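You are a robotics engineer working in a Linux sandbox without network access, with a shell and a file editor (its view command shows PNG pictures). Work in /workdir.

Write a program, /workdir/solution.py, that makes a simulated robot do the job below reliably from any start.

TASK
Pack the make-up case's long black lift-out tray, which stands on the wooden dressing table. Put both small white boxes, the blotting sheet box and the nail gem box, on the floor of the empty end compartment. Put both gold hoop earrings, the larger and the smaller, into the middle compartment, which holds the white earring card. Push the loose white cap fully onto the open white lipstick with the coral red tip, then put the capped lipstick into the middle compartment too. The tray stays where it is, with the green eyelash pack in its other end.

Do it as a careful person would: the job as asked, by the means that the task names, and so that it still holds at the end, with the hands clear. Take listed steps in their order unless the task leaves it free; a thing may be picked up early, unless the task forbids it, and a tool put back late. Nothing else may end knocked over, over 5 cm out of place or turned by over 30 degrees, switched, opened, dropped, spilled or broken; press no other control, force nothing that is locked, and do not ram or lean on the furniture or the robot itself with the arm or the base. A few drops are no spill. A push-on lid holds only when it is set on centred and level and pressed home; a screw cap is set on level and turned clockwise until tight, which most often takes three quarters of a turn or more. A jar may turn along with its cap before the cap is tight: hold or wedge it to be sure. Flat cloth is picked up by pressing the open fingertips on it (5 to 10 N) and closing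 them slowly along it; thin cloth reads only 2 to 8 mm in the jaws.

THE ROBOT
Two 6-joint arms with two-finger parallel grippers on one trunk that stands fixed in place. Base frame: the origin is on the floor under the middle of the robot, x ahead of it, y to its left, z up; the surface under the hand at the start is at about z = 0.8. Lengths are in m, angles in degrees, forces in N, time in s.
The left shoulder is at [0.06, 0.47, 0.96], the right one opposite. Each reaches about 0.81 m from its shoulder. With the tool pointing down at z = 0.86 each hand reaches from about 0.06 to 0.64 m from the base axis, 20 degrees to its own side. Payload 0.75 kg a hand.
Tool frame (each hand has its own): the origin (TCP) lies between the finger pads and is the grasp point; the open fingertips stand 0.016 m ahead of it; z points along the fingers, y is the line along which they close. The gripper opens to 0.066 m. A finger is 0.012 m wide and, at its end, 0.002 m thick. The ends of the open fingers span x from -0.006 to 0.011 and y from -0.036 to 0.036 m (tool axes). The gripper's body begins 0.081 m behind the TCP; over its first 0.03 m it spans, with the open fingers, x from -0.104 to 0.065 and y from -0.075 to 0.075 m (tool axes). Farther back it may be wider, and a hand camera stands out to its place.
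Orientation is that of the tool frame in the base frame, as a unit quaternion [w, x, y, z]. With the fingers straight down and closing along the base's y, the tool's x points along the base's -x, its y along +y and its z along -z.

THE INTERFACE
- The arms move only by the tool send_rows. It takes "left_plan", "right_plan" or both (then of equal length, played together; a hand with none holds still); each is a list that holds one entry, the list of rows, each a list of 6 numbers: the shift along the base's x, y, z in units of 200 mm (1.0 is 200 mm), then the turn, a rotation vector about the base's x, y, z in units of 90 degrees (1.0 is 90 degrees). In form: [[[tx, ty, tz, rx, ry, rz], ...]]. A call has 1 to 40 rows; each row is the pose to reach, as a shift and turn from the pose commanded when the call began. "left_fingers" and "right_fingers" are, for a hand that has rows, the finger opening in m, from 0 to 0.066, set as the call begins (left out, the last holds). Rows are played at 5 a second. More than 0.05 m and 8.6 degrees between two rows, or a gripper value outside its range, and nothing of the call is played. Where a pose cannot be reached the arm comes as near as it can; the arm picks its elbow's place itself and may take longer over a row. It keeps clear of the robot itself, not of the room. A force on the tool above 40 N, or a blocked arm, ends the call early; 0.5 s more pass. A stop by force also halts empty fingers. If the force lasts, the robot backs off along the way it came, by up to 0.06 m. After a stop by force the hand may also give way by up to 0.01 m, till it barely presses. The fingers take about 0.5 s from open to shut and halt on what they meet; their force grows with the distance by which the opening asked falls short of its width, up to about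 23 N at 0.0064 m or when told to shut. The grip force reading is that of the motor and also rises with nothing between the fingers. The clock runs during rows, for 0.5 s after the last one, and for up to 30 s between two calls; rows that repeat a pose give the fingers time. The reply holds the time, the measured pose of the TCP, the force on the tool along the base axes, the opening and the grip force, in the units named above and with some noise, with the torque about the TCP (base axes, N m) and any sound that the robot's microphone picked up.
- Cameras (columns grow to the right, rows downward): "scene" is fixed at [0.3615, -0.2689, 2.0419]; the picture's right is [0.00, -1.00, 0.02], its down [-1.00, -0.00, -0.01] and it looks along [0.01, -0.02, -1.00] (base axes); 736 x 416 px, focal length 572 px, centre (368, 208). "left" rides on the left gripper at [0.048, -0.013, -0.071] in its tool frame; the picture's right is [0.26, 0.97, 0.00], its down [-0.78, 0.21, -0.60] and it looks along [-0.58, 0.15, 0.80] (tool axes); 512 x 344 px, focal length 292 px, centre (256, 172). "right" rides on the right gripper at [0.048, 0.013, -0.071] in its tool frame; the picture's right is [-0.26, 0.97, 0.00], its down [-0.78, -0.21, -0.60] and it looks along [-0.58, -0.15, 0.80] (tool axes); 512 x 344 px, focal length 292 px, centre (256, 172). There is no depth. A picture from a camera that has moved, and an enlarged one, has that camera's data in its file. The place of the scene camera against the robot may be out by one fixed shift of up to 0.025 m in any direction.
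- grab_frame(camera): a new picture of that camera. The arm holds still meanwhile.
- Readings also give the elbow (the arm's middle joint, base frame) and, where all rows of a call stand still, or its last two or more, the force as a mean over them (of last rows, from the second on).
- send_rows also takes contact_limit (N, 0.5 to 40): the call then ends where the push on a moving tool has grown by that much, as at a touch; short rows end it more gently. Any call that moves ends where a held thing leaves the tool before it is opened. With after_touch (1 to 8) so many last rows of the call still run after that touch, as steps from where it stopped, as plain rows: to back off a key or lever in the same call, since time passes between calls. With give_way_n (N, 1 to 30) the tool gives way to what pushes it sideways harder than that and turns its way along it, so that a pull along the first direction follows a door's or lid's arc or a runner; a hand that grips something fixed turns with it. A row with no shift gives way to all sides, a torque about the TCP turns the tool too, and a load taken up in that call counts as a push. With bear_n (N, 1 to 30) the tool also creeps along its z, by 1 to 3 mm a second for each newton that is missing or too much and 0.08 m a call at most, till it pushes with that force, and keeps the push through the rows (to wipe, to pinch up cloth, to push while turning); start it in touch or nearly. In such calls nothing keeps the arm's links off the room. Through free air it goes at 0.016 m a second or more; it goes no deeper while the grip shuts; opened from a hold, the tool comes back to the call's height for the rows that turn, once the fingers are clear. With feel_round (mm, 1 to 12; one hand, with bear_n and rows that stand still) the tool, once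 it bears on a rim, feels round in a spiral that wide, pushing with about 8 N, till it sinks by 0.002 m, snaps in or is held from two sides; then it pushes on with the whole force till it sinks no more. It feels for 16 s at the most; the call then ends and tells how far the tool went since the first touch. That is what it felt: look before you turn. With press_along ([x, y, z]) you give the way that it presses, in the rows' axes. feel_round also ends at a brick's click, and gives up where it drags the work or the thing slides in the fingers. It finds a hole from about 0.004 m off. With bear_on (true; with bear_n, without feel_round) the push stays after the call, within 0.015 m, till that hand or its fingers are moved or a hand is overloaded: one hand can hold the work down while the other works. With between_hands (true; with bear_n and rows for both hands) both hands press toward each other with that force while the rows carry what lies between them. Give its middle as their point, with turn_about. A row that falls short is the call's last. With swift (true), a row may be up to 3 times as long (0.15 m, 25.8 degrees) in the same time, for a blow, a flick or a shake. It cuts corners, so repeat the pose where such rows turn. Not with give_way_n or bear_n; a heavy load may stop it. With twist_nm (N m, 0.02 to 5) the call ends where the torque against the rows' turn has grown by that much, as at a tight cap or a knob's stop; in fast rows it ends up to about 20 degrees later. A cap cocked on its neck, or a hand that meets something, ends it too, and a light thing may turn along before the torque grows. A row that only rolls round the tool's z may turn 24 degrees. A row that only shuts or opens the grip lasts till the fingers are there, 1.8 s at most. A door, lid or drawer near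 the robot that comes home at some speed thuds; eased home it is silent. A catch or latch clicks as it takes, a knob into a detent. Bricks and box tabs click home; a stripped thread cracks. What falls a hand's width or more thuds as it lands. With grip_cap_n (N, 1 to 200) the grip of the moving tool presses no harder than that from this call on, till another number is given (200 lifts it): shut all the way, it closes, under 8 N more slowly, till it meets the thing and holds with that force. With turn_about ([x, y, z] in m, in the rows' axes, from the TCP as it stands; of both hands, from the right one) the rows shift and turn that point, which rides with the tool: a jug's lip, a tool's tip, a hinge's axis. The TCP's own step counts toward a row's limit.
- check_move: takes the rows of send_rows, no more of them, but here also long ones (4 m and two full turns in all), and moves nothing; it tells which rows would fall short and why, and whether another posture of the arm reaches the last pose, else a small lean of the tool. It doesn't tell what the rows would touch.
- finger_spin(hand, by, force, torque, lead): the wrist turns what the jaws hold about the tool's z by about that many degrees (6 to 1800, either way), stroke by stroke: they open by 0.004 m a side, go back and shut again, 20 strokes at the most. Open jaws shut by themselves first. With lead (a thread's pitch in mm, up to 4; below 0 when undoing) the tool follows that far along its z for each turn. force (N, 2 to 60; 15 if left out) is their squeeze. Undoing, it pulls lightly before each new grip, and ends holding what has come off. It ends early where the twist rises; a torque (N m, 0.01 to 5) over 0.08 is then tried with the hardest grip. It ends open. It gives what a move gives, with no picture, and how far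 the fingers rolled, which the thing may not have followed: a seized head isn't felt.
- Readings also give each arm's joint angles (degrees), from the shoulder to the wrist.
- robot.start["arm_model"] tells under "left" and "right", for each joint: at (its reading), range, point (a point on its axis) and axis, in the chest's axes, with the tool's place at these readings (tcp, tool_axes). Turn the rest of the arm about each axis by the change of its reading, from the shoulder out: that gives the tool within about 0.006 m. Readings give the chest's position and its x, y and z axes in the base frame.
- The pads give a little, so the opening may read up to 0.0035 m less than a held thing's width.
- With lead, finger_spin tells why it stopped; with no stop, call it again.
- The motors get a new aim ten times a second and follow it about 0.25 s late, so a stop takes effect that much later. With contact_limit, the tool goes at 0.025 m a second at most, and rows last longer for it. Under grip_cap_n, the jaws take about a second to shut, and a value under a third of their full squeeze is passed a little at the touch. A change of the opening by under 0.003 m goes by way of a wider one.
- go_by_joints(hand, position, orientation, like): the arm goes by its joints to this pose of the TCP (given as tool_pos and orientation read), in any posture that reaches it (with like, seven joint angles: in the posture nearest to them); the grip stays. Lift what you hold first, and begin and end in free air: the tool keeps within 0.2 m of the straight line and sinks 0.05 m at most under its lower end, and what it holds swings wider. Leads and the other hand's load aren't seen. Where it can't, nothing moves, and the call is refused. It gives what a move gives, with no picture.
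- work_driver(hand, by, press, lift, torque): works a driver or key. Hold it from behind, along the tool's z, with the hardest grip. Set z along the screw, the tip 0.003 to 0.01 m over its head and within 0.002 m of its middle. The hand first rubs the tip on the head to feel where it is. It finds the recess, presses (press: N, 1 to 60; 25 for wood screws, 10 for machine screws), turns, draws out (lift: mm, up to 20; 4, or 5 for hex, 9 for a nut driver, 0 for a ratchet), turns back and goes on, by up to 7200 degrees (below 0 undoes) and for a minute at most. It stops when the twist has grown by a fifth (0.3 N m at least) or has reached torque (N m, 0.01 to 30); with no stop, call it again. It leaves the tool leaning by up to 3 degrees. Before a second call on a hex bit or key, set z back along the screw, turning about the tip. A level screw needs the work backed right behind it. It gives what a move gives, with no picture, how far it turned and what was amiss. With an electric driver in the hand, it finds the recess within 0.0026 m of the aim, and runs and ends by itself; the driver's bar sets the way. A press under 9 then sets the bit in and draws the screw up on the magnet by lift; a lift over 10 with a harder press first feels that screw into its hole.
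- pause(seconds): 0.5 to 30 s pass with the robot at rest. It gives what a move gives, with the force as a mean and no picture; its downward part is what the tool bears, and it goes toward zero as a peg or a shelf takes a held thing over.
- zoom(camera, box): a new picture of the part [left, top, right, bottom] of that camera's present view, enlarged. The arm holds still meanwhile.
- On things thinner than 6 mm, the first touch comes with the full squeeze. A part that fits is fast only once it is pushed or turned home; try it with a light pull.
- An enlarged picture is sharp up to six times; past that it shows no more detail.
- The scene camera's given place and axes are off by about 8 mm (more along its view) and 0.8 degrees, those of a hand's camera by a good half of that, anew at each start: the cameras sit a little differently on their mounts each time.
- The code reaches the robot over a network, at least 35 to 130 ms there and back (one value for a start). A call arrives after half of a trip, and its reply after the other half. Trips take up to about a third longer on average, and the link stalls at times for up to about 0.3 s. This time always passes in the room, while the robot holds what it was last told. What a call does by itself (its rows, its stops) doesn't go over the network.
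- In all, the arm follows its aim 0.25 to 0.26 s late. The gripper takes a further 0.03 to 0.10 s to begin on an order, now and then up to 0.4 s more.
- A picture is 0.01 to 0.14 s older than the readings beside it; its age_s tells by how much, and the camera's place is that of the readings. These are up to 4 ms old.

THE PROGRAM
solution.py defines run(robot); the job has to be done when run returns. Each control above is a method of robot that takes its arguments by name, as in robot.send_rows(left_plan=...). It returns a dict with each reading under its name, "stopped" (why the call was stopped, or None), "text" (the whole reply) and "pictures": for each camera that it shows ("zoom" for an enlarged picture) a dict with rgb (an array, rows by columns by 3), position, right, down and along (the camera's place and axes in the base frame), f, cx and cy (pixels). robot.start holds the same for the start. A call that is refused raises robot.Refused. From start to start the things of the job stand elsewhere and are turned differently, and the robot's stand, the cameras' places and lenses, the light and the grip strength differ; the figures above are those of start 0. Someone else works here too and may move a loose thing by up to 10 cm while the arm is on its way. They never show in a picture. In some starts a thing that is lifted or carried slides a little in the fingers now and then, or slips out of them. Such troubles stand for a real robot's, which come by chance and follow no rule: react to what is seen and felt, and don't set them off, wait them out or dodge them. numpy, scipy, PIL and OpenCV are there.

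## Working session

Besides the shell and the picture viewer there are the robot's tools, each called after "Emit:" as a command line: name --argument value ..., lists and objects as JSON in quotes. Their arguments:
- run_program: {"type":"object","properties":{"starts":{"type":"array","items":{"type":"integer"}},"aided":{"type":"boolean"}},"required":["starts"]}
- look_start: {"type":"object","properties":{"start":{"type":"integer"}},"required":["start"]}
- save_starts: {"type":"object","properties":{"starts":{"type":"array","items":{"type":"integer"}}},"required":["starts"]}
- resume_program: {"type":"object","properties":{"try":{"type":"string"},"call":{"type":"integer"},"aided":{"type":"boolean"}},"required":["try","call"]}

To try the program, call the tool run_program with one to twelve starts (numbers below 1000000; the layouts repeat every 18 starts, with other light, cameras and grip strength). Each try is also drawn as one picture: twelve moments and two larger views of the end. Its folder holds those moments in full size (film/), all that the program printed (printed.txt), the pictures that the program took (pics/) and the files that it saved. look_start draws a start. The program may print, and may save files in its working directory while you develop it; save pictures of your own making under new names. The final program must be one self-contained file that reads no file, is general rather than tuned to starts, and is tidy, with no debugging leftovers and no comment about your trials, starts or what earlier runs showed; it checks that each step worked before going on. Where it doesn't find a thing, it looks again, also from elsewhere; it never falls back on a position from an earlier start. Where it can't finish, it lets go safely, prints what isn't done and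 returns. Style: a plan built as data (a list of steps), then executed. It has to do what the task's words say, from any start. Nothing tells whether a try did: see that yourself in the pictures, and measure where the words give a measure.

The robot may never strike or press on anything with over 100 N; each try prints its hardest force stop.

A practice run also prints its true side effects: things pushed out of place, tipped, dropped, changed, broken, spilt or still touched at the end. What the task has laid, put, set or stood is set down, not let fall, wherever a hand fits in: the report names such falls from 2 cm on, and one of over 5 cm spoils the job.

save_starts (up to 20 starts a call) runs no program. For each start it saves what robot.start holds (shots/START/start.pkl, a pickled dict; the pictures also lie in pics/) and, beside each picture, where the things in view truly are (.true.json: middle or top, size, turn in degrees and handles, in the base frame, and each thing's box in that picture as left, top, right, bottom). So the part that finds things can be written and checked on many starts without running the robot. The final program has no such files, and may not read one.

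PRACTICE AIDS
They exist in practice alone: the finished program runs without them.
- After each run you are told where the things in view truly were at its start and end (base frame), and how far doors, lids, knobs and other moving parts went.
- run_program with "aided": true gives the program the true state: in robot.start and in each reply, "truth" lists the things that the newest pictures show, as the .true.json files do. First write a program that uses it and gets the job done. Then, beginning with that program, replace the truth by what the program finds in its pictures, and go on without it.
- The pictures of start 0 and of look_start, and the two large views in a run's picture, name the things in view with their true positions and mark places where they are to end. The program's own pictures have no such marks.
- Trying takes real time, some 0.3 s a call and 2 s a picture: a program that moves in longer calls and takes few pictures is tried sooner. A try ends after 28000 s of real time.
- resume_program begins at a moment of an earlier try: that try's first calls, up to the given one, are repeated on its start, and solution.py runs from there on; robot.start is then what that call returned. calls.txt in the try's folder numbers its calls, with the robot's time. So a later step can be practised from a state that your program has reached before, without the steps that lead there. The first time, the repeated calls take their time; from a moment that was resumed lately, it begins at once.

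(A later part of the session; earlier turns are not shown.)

Emit:
run_program --starts '[18,19,20,21,22,23,24,25,26,27,28,34]' --aided true

```text
start 18: the program ran to its end; ended at 343 s after 241 calls; force stops 0; side effects: none; picture: runs/016_start18/film.png
truly, at the start (base frame, m): blotting sheet box middle [0.338, -0.121, 0.811], turned -26.0 degrees; lift-out tray card compartment top [0.346, -0.497, 0.803], turned 96.0 degrees; nail gem box middle [0.465, -0.012, 0.811], turned -116.0 degrees; hoop earring middle [0.447, -0.719, 0.802], turned 176.0 degrees; lift-out tray jewellery compartment top [0.334, -0.379, 0.803], turned 96.0 degrees; hoop earring middle [0.614, -0.264, 0.802], turned 33.0 degrees; lipstick middle [0.395, -0.719, 0.833], turned -56.0 degrees; lift-out tray middle [0.334, -0.379, 0.826], turned 96.0 degrees; earring card middle [0.306, -0.382, 0.803], turned 110.0 degrees; make-up case left latch middle [0.582, -0.484, 1.267], turned to -0.0 degrees (shut 0.0, open 120.0); false eyelash pack middle [0.322, -0.261, 0.812], turned 98.0 degrees; hair straightener plug middle [0.65, 0.688, 0.95], turned 0.0 degrees; hair straightener cord middle [0.629, 0.556, 0.809]; straightener arm middle [0.585, 0.244, 0.848], turned to -0.0 degrees (shut 0.0, open 7.0); hair straightener middle [0.578, 0.261, 0.822], turned -90.0 degrees; make-up case handle lid middle [0.722, -0.382, 1.14], turned to -0.0 degrees (shut 0.0, open 92.0)
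truly, at the end (base frame, m): blotting sheet box middle [0.386, -0.49, 0.814], turned -84.0 degrees; lift-out tray card compartment top [0.343, -0.497, 0.803], turned 96.0 degrees; nail gem box middle [0.322, -0.498, 0.814], turned 95.0 degrees; hoop earring middle [0.309, -0.368, 0.808], turned -174.0 degrees; lift-out tray jewellery compartment top [0.33, -0.379, 0.803], turned 96.0 degrees; hoop earring middle [0.311, -0.391, 0.805], turned -21.0 degrees; lipstick middle [0.373, -0.397, 0.836], turned -19.0 degrees; false eyelash pack middle [0.318, -0.261, 0.812], turned 97.0 degrees; earring card middle [0.303, -0.382, 0.803], turned 110.0 degrees; lift-out tray middle [0.33, -0.379, 0.826], turned 96.0 degrees; lipstick cap middle [0.373, -0.397, 0.853], turned -54.0 degrees
truly, parts that move: make-up case left latch turns from 0 (shut) to 120 (open) degrees: -0 at the start, -0 to -0 on the way, -0 at the end; straightener arm turns from 0 (shut) to 7 (open) degrees: -0 at the start, -0 to -0 on the way, -0 at the end; make-up case handle lid turns from 0 (shut) to 92 (open) degrees: -0 at the start, -0 to -0 on the way, -0 at the end; bronzer compact lid turns from 0 (shut) to 120 (open) degrees: -0 at the start, -0 to -0 on the way, -0 at the end; make-up case plain lid turns from 0 (shut) to 92 (open) degrees: -0 at the start, -0 to -0 on the way, -0 at the end
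The tray is packed.

start 19: the program ran to its end; ended at 377 s after 257 calls; force stops 0; side effects: none; picture: runs/016_start19/film.png
truly, at the start (base frame, m): blotting sheet box middle [0.309, 0.293, 0.811], turned 160.0 degrees; lift-out tray card compartment top [0.354, 0.143, 0.803], turned -99.0 degrees; nail gem box middle [0.427, 0.452, 0.811], turned 64.0 degrees; hoop earring middle [0.499, -0.341, 0.802], turned -79.0 degrees; lift-out tray jewellery compartment top [0.335, 0.025, 0.803], turned -99.0 degrees; hoop earring middle [0.526, 0.204, 0.802], turned -97.0 degrees; lipstick middle [0.33, -0.276, 0.833], turned -17.0 degrees; lift-out tray middle [0.335, 0.025, 0.826], turned -99.0 degrees; make-up case left latch middle [0.532, -0.034, 1.267], turned to -0.0 degrees (shut 0.0, open 120.0); earring card middle [0.363, 0.021, 0.803], turned -85.0 degrees; false eyelash pack middle [0.316, -0.093, 0.812], turned -97.0 degrees; make-up case plain lid middle [0.672, -0.129, 1.139], turned to -0.0 degrees (shut 0.0, open 92.0); make-up case upper plain-side tray middle [0.672, -0.093, 1.045], slid to 0.0 (shut 0.0, open 0.115); make-up case handle lid middle [0.672, 0.068, 1.14], turned to -0.0 degrees (shut 0.0, open 92.0); bronzer compact lid middle [0.54, 0.3, 0.813], turned to -0.0 degrees (shut 0.0, open 120.0); bronzer compact middle [0.54, 0.3, 0.804], turned -90.0 degrees
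truly, at the end (base frame, m): blotting sheet box middle [0.334, 0.147, 0.814], turned 81.0 degrees; lift-out tray card compartment top [0.353, 0.143, 0.803], turned -99.0 degrees; nail gem box middle [0.396, 0.135, 0.814], turned -99.0 degrees; hoop earring middle [0.358, 0.032, 0.808], turned 10.0 degrees; lift-out tray jewellery compartment top [0.335, 0.025, 0.803], turned -99.0 degrees; hoop earring middle [0.353, 0.008, 0.805], turned -20.0 degrees; lipstick middle [0.296, 0.006, 0.836], turned 20.0 degrees; lipstick cap middle [0.296, 0.006, 0.853], turned -68.0 degrees; false eyelash pack middle [0.316, -0.092, 0.812], turned -97.0 degrees; lift-out tray middle [0.335, 0.025, 0.826], turned -99.0 degrees; earring card middle [0.362, 0.021, 0.803], turned -85.0 degrees
truly, parts that move: make-up case left latch turns from 0 (shut) to 120 (open) degrees: -0 at the start, -0 to -0 on the way, -0 at the end; make-up case plain lid turns from 0 (shut) to 92 (open) degrees: -0 at the start, -0 to -0 on the way, -0 at the end; make-up case upper plain-side tray slides from 0 (shut) to 115 (open) mm: 0 at the start, 0 to 0 on the way, 0 at the end; make-up case handle lid turns from 0 (shut) to 92 (open) degrees: -0 at the start, -0 to -0 on the way, -0 at the end; bronzer compact lid turns from 0 (shut) to 120 (open) degrees: -0 at the start, -0 to -0 on the way, -0 at the end; make-up case handle turns from 0 (shut) to 88 (open) degrees: 0 at the start, 0 to 0 on the way, 0 at the end; straightener arm turns from 0 (shut) to 7 (open) degrees: -0 at the start, -0 to -0 on the way, -0 at the end
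The tray is packed.

start 20: the program ran to its end; ended at 631 s after 407 calls; force stops 0; side effects: none; picture: runs/016_start20/film.png
truly, at the start (base frame, m): blotting sheet box middle [0.294, 0.343, 0.811], turned 87.0 degrees; lift-out tray card compartment top [0.34, 0.146, 0.803], turned -105.0 degrees; nail gem box middle [0.449, 0.287, 0.811], turned -118.0 degrees; hoop earring middle [0.536, -0.309, 0.802], turned 24.0 degrees; lift-out tray jewellery compartment top [0.31, 0.031, 0.803], turned -105.0 degrees; hoop earring middle [0.48, 0.169, 0.802], turned -111.0 degrees; lipstick middle [0.457, -0.236, 0.833], turned -107.0 degrees; lift-out tray middle [0.31, 0.031, 0.826], turned -105.0 degrees; false eyelash pack middle [0.28, -0.084, 0.812], turned -103.0 degrees; earring card middle [0.337, 0.024, 0.803], turned -91.0 degrees; make-up case left latch middle [0.532, -0.034, 1.267], turned to -0.0 degrees (shut 0.0, open 120.0); make-up case upper handle-side tray middle [0.672, 0.032, 1.045], slid to 0.0 (shut 0.0, open 0.115); make-up case handle lid middle [0.672, 0.068, 1.14], turned to -0.0 degrees (shut 0.0, open 92.0); bronzer compact lid middle [0.54, 0.3, 0.813], turned to -0.0 degrees (shut 0.0, open 120.0); make-up case plain lid middle [0.672, -0.129, 1.139], turned to -0.0 degrees (shut 0.0, open 92.0); bronzer compact middle [0.54, 0.3, 0.804], turned -90.0 degrees
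truly, at the end (base frame, m): blotting sheet box middle [0.381, 0.134, 0.814], turned 75.0 degrees; lift-out tray card compartment top [0.339, 0.147, 0.803], turned -104.0 degrees; nail gem box middle [0.32, 0.153, 0.814], turned 76.0 degrees; hoop earring middle [0.332, 0.017, 0.805], turned 70.0 degrees; lift-out tray jewellery compartment top [0.31, 0.031, 0.803], turned -104.0 degrees; hoop earring middle [0.337, 0.038, 0.808], turned 1.0 degrees; lipstick middle [0.457, -0.236, 0.833], turned -107.0 degrees; lipstick cap middle [0.268, -0.195, 0.823], turned -84.0 degrees; false eyelash pack middle [0.28, -0.084, 0.812], turned -102.0 degrees; lift-out tray middle [0.31, 0.031, 0.826], turned -104.0 degrees; earring card middle [0.337, 0.024, 0.803], turned -91.0 degrees
truly, parts that move: make-up case left latch turns from 0 (shut) to 120 (open) degrees: -0 at the start, -0 to -0 on the way, -0 at the end; make-up case upper handle-side tray slides from 0 (shut) to 115 (open) mm: 0 at the start, 0 to 0 on the way, 0 at the end; make-up case handle lid turns from 0 (shut) to 92 (open) degrees: -0 at the start, -0 to -0 on the way, -0 at the end; bronzer compact lid turns from 0 (shut) to 120 (open) degrees: -0 at the start, -0 to -0 on the way, -0 at the end; make-up case plain lid turns from 0 (shut) to 92 (open) degrees: -0 at the start, -0 to -0 on the way, -0 at the end
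While trying to push the cap onto the lipstick: the cap isn't in the hand as it was.
While trying to push the cap onto the lipstick: the cap isn't in the hand as it was.
While trying to push the cap onto the lipstick: the cap isn't in the hand as it was.
While trying to push the cap onto the lipstick: the cap isn't in the hand as it was.
While trying to push the cap onto the lipstick: the cap isn't in the hand as it was.
Not done: push the cap onto the lipstick; put the capped lipstick into the middle compartment

start 21: the program ran to its end; ended at 506 s after 344 calls; force stops 0; side effects: none; picture: runs/016_start21/film.png
truly, at the start (base frame, m): blotting sheet box middle [0.307, 0.357, 0.811], turned 18.0 degrees; lift-out tray card compartment top [0.331, -0.017, 0.803], turned 74.0 degrees; nail gem box middle [0.445, 0.397, 0.811], turned 150.0 degrees; hoop earring middle [0.633, -0.241, 0.802], turned 17.0 degrees; lift-out tray jewellery compartment top [0.363, 0.098, 0.803], turned 74.0 degrees; hoop earring middle [0.582, 0.266, 0.802], turned -95.0 degrees; lipstick middle [0.407, -0.278, 0.833], turned -69.0 degrees; lipstick cap middle [0.32, -0.15, 0.823], turned -90.0 degrees; lift-out tray middle [0.363, 0.098, 0.826], turned 74.0 degrees; earring card middle [0.336, 0.105, 0.803], turned 88.0 degrees; false eyelash pack middle [0.395, 0.213, 0.812], turned 76.0 degrees; make-up case left latch middle [0.582, 0.016, 1.267], turned to -0.0 degrees (shut 0.0, open 120.0); make-up case upper plain-side tray middle [0.722, -0.043, 1.045], slid to 0.0 (shut 0.0, open 0.115); make-up case handle lid middle [0.722, 0.118, 1.14], turned to -0.0 degrees (shut 0.0, open 92.0); make-up case plain lid middle [0.722, -0.079, 1.139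], turned to -0.0 degrees (shut 0.0, open 92.0); bronzer compact lid middle [0.59, 0.35, 0.813], turned to -0.0 degrees (shut 0.0, open 120.0)
truly, at the end (base frame, m): blotting sheet box middle [0.372, -0.031, 0.814], turned -105.0 degrees; lift-out tray card compartment top [0.331, -0.017, 0.803], turned 75.0 degrees; nail gem box middle [0.315, -0.015, 0.814], turned 75.0 degrees; hoop earring middle [0.339, 0.113, 0.808], turned 74.0 degrees; lift-out tray jewellery compartment top [0.363, 0.098, 0.803], turned 75.0 degrees; hoop earring middle [0.334, 0.096, 0.805], turned -151.0 degrees; lipstick middle [0.393, 0.063, 0.836], turned -68.0 degrees; earring card middle [0.336, 0.105, 0.803], turned 89.0 degrees; lift-out tray middle [0.363, 0.098, 0.826], turned 75.0 degrees; lipstick cap middle [0.393, 0.063, 0.853], turned -103.0 degrees; false eyelash pack middle [0.395, 0.212, 0.812], turned 77.0 degrees
truly, parts that move: make-up case left latch turns from 0 (shut) to 120 (open) degrees: -0 at the start, -0 to -0 on the way, -0 at the end; make-up case upper plain-side tray slides from 0 (shut) to 115 (open) mm: 0 at the start, 0 to 0 on the way, 0 at the end; make-up case handle lid turns from 0 (shut) to 92 (open) degrees: -0 at the start, -0 to -0 on the way, -0 at the end; make-up case plain lid turns from 0 (shut) to 92 (open) degrees: -0 at the start, -0 to -0 on the way, -0 at the end; bronzer compact lid turns from 0 (shut) to 120 (open) degrees: -0 at the start, -0 to -0 on the way, -0 at the end
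While trying to put the capped lipstick into the middle compartment: the hand can't bring the lipstick to its place.
The tray is packed.

start 22: the program ran to its end; ended at 1049 s after 599 calls; force stops 0; side effects: micellar tipped; micellar was pushed out of place; picture: runs/016_start22/film.png
truly, at the start (base frame, m): blotting sheet box middle [0.255, 0.349, 0.811], turned 119.0 degrees; lift-out tray card compartment top [0.345, 0.058, 0.803], turned -82.0 degrees; nail gem box middle [0.341, 0.223, 0.811], turned 12.0 degrees; hoop earring middle [0.466, -0.424, 0.802], turned 179.0 degrees; lift-out tray jewellery compartment top [0.362, -0.06, 0.803], turned -82.0 degrees; hoop earring middle [0.579, 0.069, 0.802], turned -163.0 degrees; lipstick middle [0.231, -0.251, 0.833], turned 147.0 degrees; make-up case left latch middle [0.532, -0.134, 1.267], turned to -0.0 degrees (shut 0.0, open 120.0); false eyelash pack middle [0.379, -0.178, 0.812], turned -80.0 degrees; lipstick cap middle [0.27, -0.3, 0.823], turned -90.0 degrees; lift-out tray middle [0.362, -0.06, 0.826], turned -82.0 degrees; earring card middle [0.39, -0.056, 0.803], turned -68.0 degrees; make-up case upper plain-side tray middle [0.672, -0.193, 1.045], slid to 0.0 (shut 0.0, open 0.115); make-up case plain lid middle [0.672, -0.229, 1.139], turned to -0.0 degrees (shut 0.0, open 92.0); bronzer compact lid middle [0.54, 0.2, 0.813], turned to -0.0 degrees (shut 0.0, open 120.0); bronzer compact middle [0.54, 0.2, 0.804], turned -90.0 degrees
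truly, at the end (base frame, m): blotting sheet box middle [0.322, 0.058, 0.814], turned 99.0 degrees; lift-out tray card compartment top [0.342, 0.058, 0.803], turned -81.0 degrees; nail gem box middle [0.385, 0.066, 0.814], turned -81.0 degrees; hoop earring middle [0.388, -0.041, 0.805], turned -93.0 degrees; lift-out tray jewellery compartment top [0.36, -0.06, 0.803], turned -81.0 degrees; hoop earring middle [0.387, -0.063, 0.808], turned -158.0 degrees; lipstick middle [0.231, -0.251, 0.833], turned 147.0 degrees; lipstick cap middle [0.27, -0.3, 0.823], turned -90.0 degrees; false eyelash pack middle [0.378, -0.177, 0.812], turned -79.0 degrees; lift-out tray middle [0.36, -0.06, 0.826], turned -81.0 degrees; earring card middle [0.387, -0.055, 0.803], turned -67.0 degrees
truly, parts that move: make-up case left latch turns from 0 (shut) to 120 (open) degrees: -0 at the start, -0 to -0 on the way, -0 at the end; make-up case upper plain-side tray slides from 0 (shut) to 115 (open) mm: 0 at the start, 0 to 0 on the way, 0 at the end; make-up case plain lid turns from 0 (shut) to 92 (open) degrees: -0 at the start, -0 to -0 on the way, -0 at the end; bronzer compact lid turns from 0 (shut) to 120 (open) degrees: -0 at the start, -0 to -0 on the way, -0 at the end; make-up case handle lid turns from 0 (shut) to 92 (open) degrees: -0 at the start, -0 to -0 on the way, -0 at the end; brush holder flap turns from 0 (shut) to 145 (open) degrees: 140.4 at the start, 140.4 to 140.4 on the way, 140.4 at the end; straightener arm turns from 0 (shut) to 7 (open) degrees: -0 at the start, -0 to -0 on the way, -0 at the end; straightener switch slides from 0 (shut) to 10 (open) mm: 0 at the start, 0 to 0 on the way, 0 at the end
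While trying to put the first hoop into the middle compartment: stopped in row 7 (right hand): the held thing left the tool; the commanded pose is now the measured one.
While trying to push the cap onto the lipstick: the lipstick can't be found.
While trying to push the cap onto the lipstick: the lipstick can't be found.
While trying to push the cap onto the lipstick: the lipstick can't be found.
While trying to push the cap onto the lipstick: the lipstick can't be found.
While trying to push the cap onto the lipstick: the lipstick can't be found.
Not done: push the cap onto the lipstick; put the capped lipstick into the middle compartment

start 23: the program ran to its end; ended at 437 s after 305 calls; force stops 0; side effects: none; picture: runs/016_start23/film.png
truly, at the start (base frame, m): blotting sheet box middle [0.306, 0.246, 0.811], turned 115.0 degrees; lift-out tray card compartment top [0.35, 0.019, 0.803], turned -90.0 degrees; nail gem box middle [0.388, 0.141, 0.811], turned 106.0 degrees; hoop earring middle [0.443, -0.516, 0.802], turned -104.0 degrees; lift-out tray jewellery compartment top [0.35, -0.1, 0.803], turned -90.0 degrees; hoop earring middle [0.477, 0.06, 0.802], turned 86.0 degrees; lipstick middle [0.298, -0.389, 0.833], turned 104.0 degrees; lift-out tray middle [0.35, -0.1, 0.826], turned -90.0 degrees; earring card middle [0.378, -0.1, 0.803], turned -76.0 degrees; lipstick cap middle [0.27, -0.35, 0.823], turned -90.0 degrees; make-up case plain lid middle [0.672, -0.279, 1.139], turned to -0.0 degrees (shut 0.0, open 92.0); make-up case left latch middle [0.532, -0.184, 1.267], turned to -0.0 degrees (shut 0.0, open 120.0); make-up case upper plain-side tray middle [0.672, -0.243, 1.045], slid to 0.0 (shut 0.0, open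 0.115); false eyelash pack middle [0.35, -0.219, 0.812], turned -88.0 degrees; bronzer compact lid middle [0.54, 0.15, 0.813], turned to -0.0 degrees (shut 0.0, open 120.0); bronzer compact middle [0.54, 0.15, 0.804], turned -90.0 degrees
truly, at the end (base frame, m): blotting sheet box middle [0.391, 0.017, 0.814], turned 90.0 degrees; lift-out tray card compartment top [0.347, 0.02, 0.803], turned -90.0 degrees; nail gem box middle [0.327, 0.023, 0.814], turned 90.0 degrees; hoop earring middle [0.377, -0.111, 0.805], turned -47.0 degrees; lift-out tray jewellery compartment top [0.348, -0.099, 0.803], turned -90.0 degrees; hoop earring middle [0.375, -0.083, 0.808], turned 170.0 degrees; lipstick middle [0.311, -0.122, 0.836], turned 148.0 degrees; lipstick cap middle [0.311, -0.122, 0.853], turned -62.0 degrees; false eyelash pack middle [0.349, -0.218, 0.812], turned -88.0 degrees; lift-out tray middle [0.348, -0.099, 0.826], turned -90.0 degrees; earring card middle [0.377, -0.099, 0.803], turned -75.0 degrees
truly, parts that move: make-up case plain lid turns from 0 (shut) to 92 (open) degrees: -0 at the start, -0 to -0 on the way, -0 at the end; make-up case left latch turns from 0 (shut) to 120 (open) degrees: -0 at the start, -0 to 0.1 on the way, 0 at the end; make-up case upper plain-side tray slides from 0 (shut) to 115 (open) mm: 0 at the start, 0 to 0 on the way, 0 at the end; bronzer compact lid turns from 0 (shut) to 120 (open) degrees: -0 at the start, -0 to -0 on the way, -0 at the end; make-up case handle lid turns from 0 (shut) to 92 (open) degrees: -0 at the start, -0 to 0.2 on the way, -0 at the end; straightener arm turns from 0 (shut) to 7 (open) degrees: -0 at the start, -0 to -0 on the way, -0 at the end
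While trying to put the second box into the end compartment: the second box isn't seen where it was.
The tray is packed.

start 24: the program ran to its end; ended at 364 s after 258 calls; force stops 0; side effects: white box broken; picture: runs/016_start24/film.png
truly, at the start (base frame, m): blotting sheet box middle [0.32, 0.193, 0.811], turned -85.0 degrees; lift-out tray card compartment top [0.297, -0.166, 0.803], turned 76.0 degrees; nail gem box middle [0.389, 0.304, 0.811], turned 1.0 degrees; hoop earring middle [0.572, -0.403, 0.802], turned -89.0 degrees; lift-out tray jewellery compartment top [0.326, -0.05, 0.803], turned 76.0 degrees; hoop earring middle [0.525, 0.088, 0.802], turned 171.0 degrees; lipstick middle [0.408, -0.293, 0.833], turned 37.0 degrees; lift-out tray middle [0.326, -0.05, 0.826], turned 76.0 degrees; false eyelash pack middle [0.355, 0.065, 0.812], turned 78.0 degrees; earring card middle [0.299, -0.043, 0.803], turned 90.0 degrees; lipstick cap middle [0.27, -0.3, 0.823], turned -90.0 degrees; make-up case left latch middle [0.532, -0.134, 1.267], turned to -0.0 degrees (shut 0.0, open 120.0); make-up case plain lid middle [0.672, -0.229, 1.139], turned to -0.0 degrees (shut 0.0, open 92.0); bronzer compact lid middle [0.54, 0.2, 0.813], turned to -0.0 degrees (shut 0.0, open 120.0); bronzer compact middle [0.54, 0.2, 0.804], turned -90.0 degrees; make-up case handle lid middle [0.672, -0.032, 1.14], turned to -0.0 degrees (shut 0.0, open 92.0)
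truly, at the end (base frame, m): blotting sheet box middle [0.317, -0.04, 0.815], turned -105.0 degrees; lift-out tray card compartment top [0.297, -0.166, 0.803], turned 76.0 degrees; nail gem box middle [0.336, -0.176, 0.814], turned -104.0 degrees; hoop earring middle [0.572, -0.403, 0.802], turned -89.0 degrees; lift-out tray jewellery compartment top [0.326, -0.05, 0.803], turned 76.0 degrees; hoop earring middle [0.525, 0.088, 0.802], turned 171.0 degrees; lipstick middle [0.408, -0.293, 0.833], turned 37.0 degrees; lipstick cap middle [0.27, -0.3, 0.823], turned -90.0 degrees; earring card middle [0.299, -0.043, 0.803], turned 90.0 degrees; lift-out tray middle [0.326, -0.05, 0.826], turned 76.0 degrees; false eyelash pack middle [0.355, 0.065, 0.812], turned 78.0 degrees
truly, parts that move: make-up case left latch turns from 0 (shut) to 120 (open) degrees: -0 at the start, -0 to -0 on the way, -0 at the end; make-up case plain lid turns from 0 (shut) to 92 (open) degrees: -0 at the start, -0 to -0 on the way, -0 at the end; bronzer compact lid turns from 0 (shut) to 120 (open) degrees: -0 at the start, -0 to -0 on the way, -0 at the end; make-up case handle lid turns from 0 (shut) to 92 (open) degrees: -0 at the start, -0 to -0 on the way, -0 at the end; straightener arm turns from 0 (shut) to 7 (open) degrees: -0 at the start, -0 to -0 on the way, -0 at the end
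While trying to put the second box into the end compartment: the fingers missed the second box.
While trying to put the second box into the end compartment: the fingers missed the second box.
While trying to put the second box into the end compartment: the fingers missed the second box.
While trying to put the second box into the end compartment: the fingers missed the second box.
While trying to put the second box into the end compartment: the fingers missed the second box.
Not done: put the second box into the end compartment; put the first hoop into the middle compartment; put the second hoop into the middle compartment; push the cap onto the lipstick; put the capped lipstick into the middle compartment

start 25: the program ran to its end; ended at 386 s after 256 calls; force stops 0; side effects: none; picture: runs/016_start25/film.png
truly, at the start (base frame, m): blotting sheet box middle [0.376, 0.755, 0.811], turned -16.0 degrees; lift-out tray card compartment top [0.332, 0.393, 0.803], turned 91.0 degrees; nail gem box middle [0.451, 0.847, 0.811], turned 170.0 degrees; hoop earring middle [0.609, 0.208, 0.802], turned -53.0 degrees; lift-out tray jewellery compartment top [0.331, 0.512, 0.803], turned 91.0 degrees; hoop earring middle [0.559, 0.633, 0.802], turned -94.0 degrees; lipstick middle [0.392, 0.213, 0.833], turned -6.0 degrees; make-up case left latch middle [0.582, 0.416, 1.267], turned to -0.0 degrees (shut 0.0, open 120.0); lipstick cap middle [0.32, 0.25, 0.823], turned -90.0 degrees; lift-out tray middle [0.331, 0.512, 0.826], turned 91.0 degrees; earring card middle [0.303, 0.512, 0.803], turned 105.0 degrees; make-up case handle lid middle [0.722, 0.518, 1.14], turned to -0.0 degrees (shut 0.0, open 92.0); make-up case upper handle-side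 tray middle [0.722, 0.482, 1.045], slid to 0.0 (shut 0.0, open 0.115); make-up case plain lid middle [0.722, 0.321, 1.139], turned to -0.0 degrees (shut 0.0, open 92.0); false eyelash pack middle [0.33, 0.631, 0.812], turned 93.0 degrees; make-up case upper plain-side tray middle [0.722, 0.357, 1.045], slid to 0.0 (shut 0.0, open 0.115)
truly, at the end (base frame, m): blotting sheet box middle [0.353, 0.393, 0.814], turned -89.0 degrees; lift-out tray card compartment top [0.334, 0.393, 0.803], turned 91.0 degrees; nail gem box middle [0.29, 0.405, 0.814], turned 91.0 degrees; hoop earring middle [0.307, 0.499, 0.805], turned 111.0 degrees; lift-out tray jewellery compartment top [0.332, 0.512, 0.803], turned 91.0 degrees; hoop earring middle [0.31, 0.523, 0.808], turned 165.0 degrees; lipstick middle [0.369, 0.488, 0.836], turned 24.0 degrees; lipstick cap middle [0.369, 0.488, 0.853], turned -45.0 degrees
truly, parts that move: make-up case left latch turns from 0 (shut) to 120 (open) degrees: -0 at the start, -0 to -0 on the way, -0 at the end; make-up case handle lid turns from 0 (shut) to 92 (open) degrees: -0 at the start, -0 to -0 on the way, -0 at the end; make-up case upper handle-side tray slides from 0 (shut) to 115 (open) mm: 0 at the start, 0 to 0 on the way, 0 at the end; make-up case plain lid turns from 0 (shut) to 92 (open) degrees: -0 at the start, -0 to -0 on the way, -0 at the end; make-up case upper plain-side tray slides from 0 (shut) to 115 (open) mm: 0 at the start, 0 to 0 on the way, 0 at the end; bronzer compact lid turns from 0 (shut) to 120 (open) degrees: -0 at the start, -0 to -0 on the way, -0 at the end
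While trying to push the first box aside: the first box isn't seen where it was.
The tray is packed.

start 26: the program ran to its end; ended at 440 s after 290 calls; force stops 0; side effects: none; picture: runs/016_start26/film.png
truly, at the start (base frame, m): blotting sheet box middle [0.335, 0.186, 0.811], turned 16.0 degrees; lift-out tray card compartment top [0.4, 0.019, 0.803], turned -90.0 degrees; nail gem box middle [0.486, 0.197, 0.811], turned -88.0 degrees; hoop earring middle [0.4, -0.454, 0.802], turned -104.0 degrees; lift-out tray jewellery compartment top [0.4, -0.1, 0.803], turned -90.0 degrees; hoop earring middle [0.579, 0.058, 0.802], turned -17.0 degrees; lipstick middle [0.467, -0.469, 0.833], turned -149.0 degrees; lift-out tray middle [0.4, -0.1, 0.826], turned -90.0 degrees; earring card middle [0.428, -0.1, 0.803], turned -76.0 degrees; make-up case left latch middle [0.582, -0.184, 1.267], turned to -0.0 degrees (shut 0.0, open 120.0); lipstick cap middle [0.32, -0.35, 0.823], turned -90.0 degrees; bronzer compact lid middle [0.59, 0.15, 0.813], turned to -0.0 degrees (shut 0.0, open 120.0); false eyelash pack middle [0.4, -0.219, 0.812], turned -88.0 degrees; bronzer compact middle [0.59, 0.15, 0.804], turned -90.0 degrees; eyeshadow palette lid middle [0.656, -0.242, 1.052], turned to -0.0 degrees (shut 0.0, open 120.0); rinsing bowl middle [0.59, 0.29, 0.828], turned -90.0 degrees
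truly, at the end (base frame, m): blotting sheet box middle [0.442, 0.018, 0.814], turned -90.0 degrees; lift-out tray card compartment top [0.398, 0.019, 0.803], turned -90.0 degrees; nail gem box middle [0.377, 0.019, 0.814], turned -90.0 degrees; hoop earring middle [0.424, -0.115, 0.808], turned -45.0 degrees; lift-out tray jewellery compartment top [0.399, -0.1, 0.803], turned -90.0 degrees; hoop earring middle [0.399, -0.11, 0.805], turned -44.0 degrees; lipstick middle [0.361, -0.078, 0.836], turned -90.0 degrees; lipstick cap middle [0.361, -0.078, 0.853], turned -62.0 degrees; false eyelash pack middle [0.399, -0.219, 0.812], turned -88.0 degrees; lift-out tray middle [0.399, -0.1, 0.826], turned -90.0 degrees; earring card middle [0.427, -0.1, 0.803], turned -76.0 degrees
truly, parts that move: make-up case left latch turns from 0 (shut) to 120 (open) degrees: -0 at the start, -0 to -0 on the way, -0 at the end; bronzer compact lid turns from 0 (shut) to 120 (open) degrees: -0 at the start, -0 to -0 on the way, -0 at the end; eyeshadow palette lid turns from 0 (shut) to 120 (open) degrees: -0 at the start, -0 to -0 on the way, -0 at the end; make-up case plain lid turns from 0 (shut) to 92 (open) degrees: -0 at the start, -0 to -0 on the way, -0 at the end; make-up case handle lid turns from 0 (shut) to 92 (open) degrees: -0 at the start, -0 to -0 on the way, -0 at the end; straightener arm turns from 0 (shut) to 7 (open) degrees: -0 at the start, -0 to -0 on the way, -0 at the end
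While trying to put the second box into the end compartment: the second box isn't seen where it was.
The tray is packed.

start 27: the program ran to its end; ended at 445 s after 324 calls; force stops 0; side effects: none; picture: runs/016_start27/film.png
truly, at the start (base frame, m): blotting sheet box middle [0.321, 0.243, 0.811], turned 178.0 degrees; lift-out tray card compartment top [0.317, -0.161, 0.803], turned 89.0 degrees; nail gem box middle [0.342, 0.356, 0.811], turned 153.0 degrees; hoop earring middle [0.439, -0.336, 0.802], turned 64.0 degrees; lift-out tray jewellery compartment top [0.318, -0.042, 0.803], turned 89.0 degrees; hoop earring middle [0.435, 0.195, 0.802], turned -106.0 degrees; lipstick middle [0.348, -0.366, 0.833], turned 14.0 degrees; false eyelash pack middle [0.319, 0.077, 0.812], turned 91.0 degrees; lift-out tray middle [0.318, -0.042, 0.826], turned 89.0 degrees; earring card middle [0.29, -0.042, 0.803], turned 103.0 degrees; make-up case left latch middle [0.532, -0.084, 1.267], turned to -0.0 degrees (shut 0.0, open 120.0); lipstick cap middle [0.27, -0.25, 0.823], turned -90.0 degrees; bronzer compact lid middle [0.54, 0.25, 0.813], turned to -0.0 degrees (shut 0.0, open 120.0); make-up case handle lid middle [0.672, 0.018, 1.14], turned to -0.0 degrees (shut 0.0, open 92.0); bronzer compact middle [0.54, 0.25, 0.804], turned -90.0 degrees; make-up case plain lid middle [0.672, -0.179, 1.139], turned to -0.0 degrees (shut 0.0, open 92.0)
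truly, at the end (base frame, m): blotting sheet box middle [0.358, -0.162, 0.814], turned 89.0 degrees; lift-out tray card compartment top [0.315, -0.161, 0.803], turned 89.0 degrees; nail gem box middle [0.295, -0.159, 0.814], turned 89.0 degrees; hoop earring middle [0.293, -0.027, 0.805], turned 104.0 degrees; lift-out tray jewellery compartment top [0.317, -0.042, 0.803], turned 89.0 degrees; hoop earring middle [0.292, -0.049, 0.808], turned -91.0 degrees; lipstick middle [0.356, -0.065, 0.836], turned 43.0 degrees; earring card middle [0.289, -0.042, 0.803], turned 103.0 degrees; lipstick cap middle [0.356, -0.065, 0.853], turned -104.0 degrees; false eyelash pack middle [0.319, 0.077, 0.812], turned 91.0 degrees; lift-out tray middle [0.317, -0.042, 0.826], turned 89.0 degrees
truly, parts that move: make-up case left latch turns from 0 (shut) to 120 (open) degrees: -0 at the start, -0 to -0 on the way, -0 at the end; bronzer compact lid turns from 0 (shut) to 120 (open) degrees: -0 at the start, -0 to -0 on the way, -0 at the end; make-up case handle lid turns from 0 (shut) to 92 (open) degrees: -0 at the start, -0 to -0 on the way, -0 at the end; make-up case plain lid turns from 0 (shut) to 92 (open) degrees: -0 at the start, -0 to -0 on the way, -0 at the end; make-up case upper plain-side tray slides from 0 (shut) to 115 (open) mm: 0 at the start, 0 to 0 on the way, 0 at the end
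The tray is packed.

start 28: the program ran to its end; ended at 407 s after 289 calls; force stops 0; side effects: none; picture: runs/016_start28/film.png
truly, at the start (base frame, m): blotting sheet box middle [0.33, 0.244, 0.811], turned 31.0 degrees; lift-out tray card compartment top [0.36, 0.038, 0.803], turned -109.0 degrees; nail gem box middle [0.445, 0.191, 0.811], turned -100.0 degrees; hoop earring middle [0.507, -0.386, 0.802], turned -41.0 degrees; lift-out tray jewellery compartment top [0.321, -0.075, 0.803], turned -109.0 degrees; hoop earring middle [0.528, 0.091, 0.802], turned 47.0 degrees; lipstick middle [0.447, -0.303, 0.833], turned -148.0 degrees; lift-out tray middle [0.321, -0.075, 0.826], turned -109.0 degrees; make-up case upper plain-side tray middle [0.672, -0.193, 1.045], slid to 0.0 (shut 0.0, open 0.115); lipstick cap middle [0.27, -0.3, 0.823], turned -90.0 degrees; make-up case plain lid middle [0.672, -0.229, 1.139], turned to -0.0 degrees (shut 0.0, open 92.0); earring card middle [0.347, -0.084, 0.803], turned -95.0 degrees; false eyelash pack middle [0.282, -0.188, 0.812], turned -107.0 degrees; make-up case left latch middle [0.532, -0.134, 1.267], turned to -0.0 degrees (shut 0.0, open 120.0); bronzer compact lid middle [0.54, 0.2, 0.813], turned to -0.0 degrees (shut 0.0, open 120.0); bronzer compact middle [0.54, 0.2, 0.804], turned -90.0 degrees
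truly, at the end (base frame, m): blotting sheet box middle [0.398, 0.023, 0.814], turned -109.0 degrees; lift-out tray card compartment top [0.357, 0.039, 0.803], turned -109.0 degrees; nail gem box middle [0.338, 0.044, 0.814], turned -109.0 degrees; hoop earring middle [0.339, -0.096, 0.808], turned 77.0 degrees; lift-out tray jewellery compartment top [0.32, -0.074, 0.803], turned -109.0 degrees; hoop earring middle [0.346, -0.073, 0.805], turned 41.0 degrees; lipstick middle [0.275, -0.087, 0.836], turned 43.0 degrees; lipstick cap middle [0.275, -0.087, 0.853], turned -108.0 degrees; false eyelash pack middle [0.282, -0.187, 0.812], turned -106.0 degrees; lift-out tray middle [0.32, -0.074, 0.826], turned -109.0 degrees; earring card middle [0.347, -0.083, 0.803], turned -94.0 degrees
truly, parts that move: make-up case upper plain-side tray slides from 0 (shut) to 115 (open) mm: 0 at the start, 0 to 0 on the way, 0 at the end; make-up case plain lid turns from 0 (shut) to 92 (open) degrees: -0 at the start, -0 to -0 on the way, -0 at the end; make-up case left latch turns from 0 (shut) to 120 (open) degrees: -0 at the start, -0 to -0 on the way, -0 at the end; bronzer compact lid turns from 0 (shut) to 120 (open) degrees: -0 at the start, -0 to -0 on the way, -0 at the end; make-up case handle lid turns from 0 (shut) to 92 (open) degrees: -0 at the start, -0 to -0 on the way, -0 at the end
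The tray is packed.

start 34: the program ran to its end; ended at 849 s after 514 calls; force stops 0; side effects: none; picture: runs/016_start34/film.png
truly, at the start (base frame, m): blotting sheet box middle [0.347, 0.307, 0.811], turned -38.0 degrees; lift-out tray card compartment top [0.275, -0.186, 0.803], turned 91.0 degrees; nail gem box middle [0.36, 0.175, 0.811], turned -76.0 degrees; hoop earring middle [0.345, -0.318, 0.802], turned -78.0 degrees; lift-out tray jewellery compartment top [0.273, -0.067, 0.803], turned 91.0 degrees; hoop earring middle [0.452, 0.209, 0.802], turned 162.0 degrees; lipstick middle [0.401, -0.244, 0.833], turned 24.0 degrees; false eyelash pack middle [0.271, 0.052, 0.812], turned 93.0 degrees; lipstick cap middle [0.27, -0.3, 0.823], turned -90.0 degrees; make-up case left latch middle [0.532, -0.134, 1.267], turned to -0.0 degrees (shut 0.0, open 120.0); lift-out tray middle [0.273, -0.067, 0.826], turned 91.0 degrees; earring card middle [0.245, -0.068, 0.803], turned 105.0 degrees; make-up case plain lid middle [0.672, -0.229, 1.139], turned to -0.0 degrees (shut 0.0, open 92.0); make-up case handle lid middle [0.672, -0.032, 1.14], turned to -0.0 degrees (shut 0.0, open 92.0); bronzer compact lid middle [0.54, 0.2, 0.813], turned to -0.0 degrees (shut 0.0, open 120.0); bronzer compact middle [0.54, 0.2, 0.804], turned -90.0 degrees
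truly, at the end (base frame, m): blotting sheet box middle [0.318, -0.182, 0.814], turned -89.0 degrees; lift-out tray card compartment top [0.276, -0.185, 0.803], turned 91.0 degrees; nail gem box middle [0.259, -0.181, 0.814], turned -90.0 degrees; hoop earring middle [0.25, -0.054, 0.805], turned -15.0 degrees; lift-out tray jewellery compartment top [0.274, -0.066, 0.803], turned 91.0 degrees; hoop earring middle [0.25, -0.078, 0.808], turned -164.0 degrees; lipstick middle [0.401, -0.244, 0.833], turned 24.0 degrees; lipstick cap middle [0.27, -0.3, 0.823], turned -90.0 degrees; earring card middle [0.246, -0.067, 0.803], turned 105.0 degrees; lift-out tray middle [0.274, -0.066, 0.826], turned 91.0 degrees; false eyelash pack middle [0.271, 0.053, 0.812], turned 93.0 degrees
truly, parts that move: make-up case left latch turns from 0 (shut) to 120 (open) degrees: -0 at the start, -0 to -0 on the way, -0 at the end; make-up case plain lid turns from 0 (shut) to 92 (open) degrees: -0 at the start, -0 to -0 on the way, -0 at the end; make-up case handle lid turns from 0 (shut) to 92 (open) degrees: -0 at the start, -0 to -0 on the way, -0 at the end; bronzer compact lid turns from 0 (shut) to 120 (open) degrees: -0 at the start, -0 to -0 on the way, -0 at the end; make-up case handle turns from 0 (shut) to 88 (open) degrees: 0 at the start, 0 to 0 on the way, 0 at the end; straightener arm turns from 0 (shut) to 7 (open) degrees: -0 at the start, -0 to -0 on the way, -0 at the end; straightener switch slides from 0 (shut) to 10 (open) mm: 0 at the start, 0 to 0 on the way, 0 at the end; nail lamp 60 second button slides from 0 (shut) to 2 (open) mm: -0 at the start, -0 to -0 on the way, -0 at the end
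While trying to put the second hoop into the middle compartment: the second hoop met something on the way into the tray.
While trying to put the second hoop into the middle compartment: the second hoop can't be found.
While trying to put the second hoop into the middle compartment: the second hoop can't be found.
While trying to put the second hoop into the middle compartment: the second hoop can't be found.
While trying to put the second hoop into the middle compartment: the second hoop can't be found.
Not done: put the second hoop into the middle compartment; push the cap onto the lipstick; put the capped lipstick into the middle compartment
```

```bash
cd /workdir/runs; echo "== 24"; awk '/STEP put the second box/{f=1} f' 016_start24/debug.txt | cut -c1-190 | head -62
```

```text
== 24
[138 218] === STEP put the second box into the end compartment
[138 218] search second box
[141 224]   sightings second box left [('1.00/1.00', 323.0, 194.0, 800.0), ('0.45/0.42', 379.0, 99.0, 799.0), ('0.40/0.45', 453.0, 59.0, 801.0)]
[141 224]   obs left second box OK 1.00/1.00 moved [ 0.  0. -0.] at [322.9 194.4 800. ] err [2.9 1.4 0. ] tyaw -85.0 yaw 95.3
[141 224]   in first box True [-121.6  -40.     3. ] -0.0
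[141 224]   in second box False [232.2  64.3   0. ] 19.2
[141 224]   choose second box None
[141 224]   in second box False [232.2  64.3   0. ] 19.2
[141 224] put_in_tray second box 
[141 224]   choose second box ('left', 'lean 5', array([-44.76,  28.95, 103.81,  -4.67,  43.5 ,  43.27]))
[141 224] pick_up second box 
[143 227]   obs left second box OK 1.00/0.49 moved [0.2 0.2 0.1] at [322.7 194.6 800. ] err [2.7 1.6 0. ] tyaw -85.0 yaw 95.2
[145 229]   obs left second box OK 1.00/0.53 moved [-0.1 -0.  -0.1] at [322.7 194.6 800. ] err [2.7 1.6 0. ] tyaw -85.0 yaw 95.2
[146 230]     fingers 0.066 -> 0.0659 z 849.9
[150 234]     lower [0.8 0.1 0.6] [-0.3 -0.3  0.2] z 809.6 F [3.6, -2.8, 6.3]
[151 236]     fingers 0 -> 0.0454 z 809.2
[153 238]   held second box 0.77/0.56 slid [-1.2  1.   3.8] [ 1.1 -4.3  0.1] open 0.0454 | nominal err [3.4 2.  0.6] tyaw -85.0 yaw -84.6 tilt 0 vs 0
[155 242]   held second box 0.74/0.53 slid [-1.3  0.3  2.2] [-0.6 -0.6 -2.1] open 0.0454 | nominal err [ 3.5  1.9 -0.4] tyaw -104.0 yaw -104.0 tilt 0 vs 0
[156 244]     settle [-0.8 -0.8  1.5] [-0.2  0.2  0. ] z 873.6 F [4.6, -5.9, 6.2]
[162 251]     lower [ 0.4 -0.1  1.7] [-0.2 -0.1 -0.1] z 812.9 F [4.6, -8.7, 10.0]
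[162 251] let_go left
[163 253]     fingers 0.054 -> 0.0544 z 812.9
[165 256]     fingers 0.066 -> 0.0661 z 906.2
[165 256] search second box
[167 257]   sightings second box left [('0.76/1.00', 322.0, -40.0, 796.0), ('0.39/0.80', 345.0, -137.0, 806.0)]
[167 257]   obs left second box OK 0.76/1.00 moved [ 2.5  0.3 -0.4] at [322.2 -37.9 803. ] err [ 3.2  2.1 -1. ] tyaw -104.0 yaw 75.9
[167 257]   in first box True [-121.7  -40.     3. ] -0.0
[167 257]   in second box False [6.5 9.3 3. ] -0.2
[167 257]   choose second box ('right', 'lean 0', array([ 58.82,  50.51,  64.49,   0.  ,  65.  , -17.06]))
[167 257] put_in_tray second box 
[167 257]   choose second box ('right', 'lean 0', array([ 58.82,  50.51,  64.49,   0.  ,  65.  , -17.06]))
[167 257] pick_up second box 
[170 263]   obs right second box OK 0.68/0.71 moved [ 0.6 -0.1 -0.3] at [322.9 -37.2 803. ] err [ 3.9  2.8 -1. ] tyaw -104.0 yaw 75.8
[172 264]   obs right second box OK 0.67/0.73 moved [ 0.1 -0.2 -0.4] at [323.1 -37.1 803. ] err [ 4.1  2.9 -1. ] tyaw -104.0 yaw 75.9
[173 266]     fingers 0.066 -> 0.0659 z 852.1
[177 270]     lower [-0.3 -0.8 -0.8] [-0.   0.1 -0.1] z 811.2 F [-3.6, -5.9, 3.5]
[178 272] SOUND heard: crack
[178 272]     fingers 0 -> 0.0446 z 810.8
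[178 272] let_go right
[179 273]     fingers 0.054 -> 0.0536 z 810.4
[181 276]     fingers 0.066 -> 0.0655 z 906.6
[181 276] TROUBLE in pick_up the fingers missed the second box
[181 276] TROUBLE in put_in_tray the fingers missed the second box
[181 276] PRINT While trying to put the second box into the end compartment: the fingers missed the second box.
[181 276] recover
[181 276] === STEP put the first box into the end compartment
[181 276] search first box
[183 278]   sightings first box right [('0.85/1.00', 339.0, -172.0, 798.0), ('0.68/0.53', 376.0, -58.0, 798.0)]
[183 278]   obs right first box OK 0.85/1.00 moved [-1.7 -0.7 -0.2] at [ 339.1 -173.9  803. ] err [3.1 2.1 0. ] tyaw -104.0 yaw 75.9
[183 278]   in first box True [-122.1  -39.4    3. ] -0.2
[183 278]   in second box False [6.6 9.1 3. ] -0.2
[183 278]   in first box True [-122.1  -39.4    3. ] -0.2
[183 278] === done
[183 278] === STEP push the first box aside
[183 278] search first box
[185 279]   sightings first box right [('0.66/0.54', 376.0, -58.0, 798.0), ('0.65/1.00', 340.0, -166.0, 796.0)]
[185 279]   obs right first box OK 0.82/1.00 moved [-1.8 -0.7 -0.2] at [ 339.4 -173.7  803. ] err [3.4 2.3 0. ] tyaw -104.0 yaw 76.0
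[185 279]   in first box True [-122.   -39.7    3. ] -0.1
[185 279] === done
[185 279] === STEP put the second box into the end compartment
[185 279] search second box
[187 282]   sightings second box right [('0.74/1.00', 322.0, -38.0, 805.0), ('0.67/0.43', 340.0, 60.0, 803.0), ('0.32/0.53', 370.0, 57.0, 805.0)]
```

```bash
cd /workdir/runs; echo "== 20"; grep "held cap" 016_start20/debug.txt | cut -c1-150; echo "== 22";  grep -n "lipstick" 016_start22/debug.txt | cut -c1-170 | head -12; echo "== 34"; awk '/STEP put the second hoop/{f=1} f' 016_start34/debug.txt | cut -c1-190 | head -40
```

```text
== 20
[229 369]   held cap 0.10/0.55 slid [ 0.  -0.1  0.3] [ 0.1 -1.5  0. ] open 0.0199 | nominal err [ 1.4 -6.1 -1. ] tyaw 151.0 yaw -74.9 tilt 1 vs 0
[271 429]   held cap 0.13/0.58 slid [-0.1 -0.1  0.1] [ 0.1 -1.  -0. ] open 0.0199 | nominal err [ 0.5 -5.7 -1. ] tyaw 152.0 yaw -74.9 tilt 0 vs 0
[312 489]   held cap 0.19/0.59 slid [ 1.4 -0.1  1.9] [ 0.2 -2.1  0. ] open 0.0199 | nominal err [ 0.8 -5.9  3.2] tyaw 156.0 yaw -74.5 tilt 1 vs 1
[354 548]   held cap 0.15/0.58 slid [ 0.1 -0.2  0.2] [ 0.1 -0.7 -0. ] open 0.0199 | nominal err [-0.2 -6.3 -0.4] tyaw 153.0 yaw -75.3 tilt 1 vs 0
[395 610]   held cap 0.12/0.53 slid [-0.5 -0.1  0.2] [ 0.3 -1.5  0. ] open 0.0199 | nominal err [ 0.4 -4.5  0.1] tyaw 157.0 yaw -74.5 tilt 1 vs 0
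== 22
78:[67 132] search lipstick
79:[67 132]   sightings lipstick scene [('0.64/1.00', 463.0, -671.0, 802.0), ('0.49/1.00', 373.0, -627.0, 798.0), ('0.33/1.00', 418.0, -594.0, 804.0)]
80:[67 132]   sightings lipstick scene [('0.32/1.00', 448.0, -138.0, 800.0), ('0.00/0.00', 508.0, -176.0, 800.0), ('0.00/0.00', 650.0, -232.0, 800.0)]
81:[67 132]   sightings lipstick scene [('0.31/1.00', 263.0, 42.0, 800.0), ('0.24/1.00', 270.0, -1.0, 800.0), ('0.22/1.00', 315.0, -25.0, 798.0)]
82:[67 132]   sightings lipstick scene [('0.51/1.00', 287.0, 94.0, 800.0), ('0.29/1.00', 260.0, 57.0, 800.0), ('0.27/1.00', 265.0, 27.0, 800.0)]
83:[69 136]   sightings lipstick right [('0.39/1.00', 447.0, -741.0, 800.0), ('0.31/1.00', 445.0, -728.0, 800.0), ('0.31/1.00', 435.0, -748.0, 799.0)]
84:[73 148]   sightings lipstick right [('0.07/1.00', 246.0, 80.0, 803.0)]
85:[76 156]   sightings lipstick right [('0.18/0.73', 280.0, -723.0, 800.0), ('0.14/0.58', 264.0, -677.0, 800.0), ('0.13/1.00', 296.0, -710.0, 800.0)]
86:[78 161]   sightings lipstick right [('0.22/1.00', 511.0, -276.0, 801.0), ('0.14/0.77', 373.0, -201.0, 802.0), ('0.00/1.00', 544.0, -292.0, 800.0)]
87:[80 163]   sightings lipstick right [('0.04/1.00', 575.0, -303.0, 800.0), ('0.03/1.00', 760.0, -299.0, 800.0), ('0.01/1.00', 620.0, -301.0, 800.0)]
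88:[83 170]   sightings lipstick right [('0.06/1.00', 549.0, -550.0, 800.0), ('0.01/1.00', 549.0, -532.0, 800.0), ('0.01/1.00', 494.0, -520.0, 800.0)]
89:[85 173]   sightings lipstick right [('0.13/1.00', 808.0, -280.0, 801.0), ('0.06/1.00', 788.0, -265.0, 800.0), ('0.05/1.00', 818.0, -260.0, 801.0)]
== 34
[239 337] === STEP put the second hoop into the middle compartment
[239 337] search second hoop
[242 342]   sightings second hoop left [('1.07/1.00', 452.0, 206.0, 799.0)]
[242 342]   obs left second hoop OK 1.04/1.00 moved [-0.4 -0.   0. ] at [451.6 206.5 800. ] err [-0.4 -2.5 -1.3] tyaw 162.0 yaw -0.0
[242 342]   in second hoop False [ 272.5 -183.4    0. ] -90.5
[242 342]   in first hoop True [13.8 22.5  3. ] -90.5
[242 342]   in second hoop False [ 272.5 -183.4    0. ] -90.5
[242 342] put_in_tray second hoop  
[242 342]   choose second hoop ('left', 'lean 0', array([-30.52,  45.57,  76.31,   0.  ,  58.12,  -0.52]))
[242 342] pick_up second hoop 
[244 345]   obs left second hoop OK 1.12/0.76 moved [ 0.6  0.2 -0. ] at [452.1 206.7 800. ] err [ 0.1 -2.3 -1.3] tyaw 162.0 yaw -0.0
[246 347]   obs left second hoop OK 1.13/0.88 moved [ 0.2  0.1 -0. ] at [452.3 206.8 800. ] err [ 0.3 -2.2 -1.3] tyaw 162.0 yaw -0.0
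[247 348]     fingers 0.022 -> 0.0221 z 828.5
[250 352]     lower [-0.2  0.1  3.5] [-0.1  0.1 -0.1] z 800.5 F [4.5, -1.9, 12.7]
[251 353]     fingers 0 -> 0.0027 z 800.5
[253 355]   held second hoop 0.94/0.65 slid [-2.   0.7  1.1] [ 0.1 -1.2 -0.2] open 0.0027 | nominal err [-1.3 -2.3 -1. ] tyaw 164.0 yaw -30.3 tilt 0 vs 0
[255 358]   held second hoop 1.02/0.66 slid [-1.6  0.9  1.8] [ 2.7  1.8 -0. ] open 0.0027 | nominal err [-3.3 -1.5 -1. ] tyaw -165.0 yaw 0.6 tilt 0 vs 1
[256 359]     settle [-0.2 -0.4  0.1] [ 0.2 -0.3 -0.1] z 868.5 F [2.1, -4.6, 6.0]
[261 365] STOP stopped in row 1 (left hand): the held thing left the tool; the commanded pose is now the measured one
[261 365]     lower [-0.4  0.6 19.7] [ 0.2 -0.1  0. ] z 827.1 F [-1.3, 2.3, -1.0]
[261 365] TROUBLE in put_in_tray the second hoop met something on the way into the tray
[261 365] PRINT While trying to put the second hoop into the middle compartment: the second hoop met something on the way into the tray.
[261 365] recover
[262 365]   held second hoop 0.79/0.70 slid [-1.8  0.6 16.2] [-1.7 -9.7 -0.4] open 0.0 | nominal err [-4.  -1.  19.2] tyaw -164.0 yaw 0.5 tilt 0 vs 0
[271 379]     lower [-0.7  0.5  0.2] [ 0.   0.  -0.1] z 800.7 F [1.6, -1.1, 5.9]
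[271 379] let_go left
[272 380]     fingers 0.014 -> 0.0133 z 800.6
[274 383]     fingers 0.066 -> 0.0656 z 896.8
[274 383] === STEP put the first box into the end compartment
[274 383] search first box
[277 388]   sightings first box right [('0.74/1.00', 314.0, -183.0, 803.0)]
[277 388]   obs right first box OK 0.74/1.00 moved [-0.   0.2 -0. ] at [ 313.4 -182.9  803. ] err [-4.6 -0.9  0. ] tyaw -89.0 yaw 90.3
[277 388]   in first box True [-115.9  -42.2    3. ] -0.2
[277 388]   in second box True [-115.    16.1    3. ] -0.6
[277 388] === done
[277 388] === STEP push the first box aside
[277 388] search first box
[279 391]   sightings first box right [('1.00/0.76', 314.0, -183.0, 803.0), ('0.57/0.56', 314.0, -161.0, 804.0), ('0.48/1.00', 290.0, -183.0, 803.0)]
[279 391]   obs right first box OK 1.00/0.81 moved [ 0. -0.  0.] at [ 313.9 -182.9  803. ] err [-4.1 -0.9  0. ] tyaw -89.0 yaw 90.4
[279 391]   in first box True [-115.9  -42.6    3. ] -0.1
```

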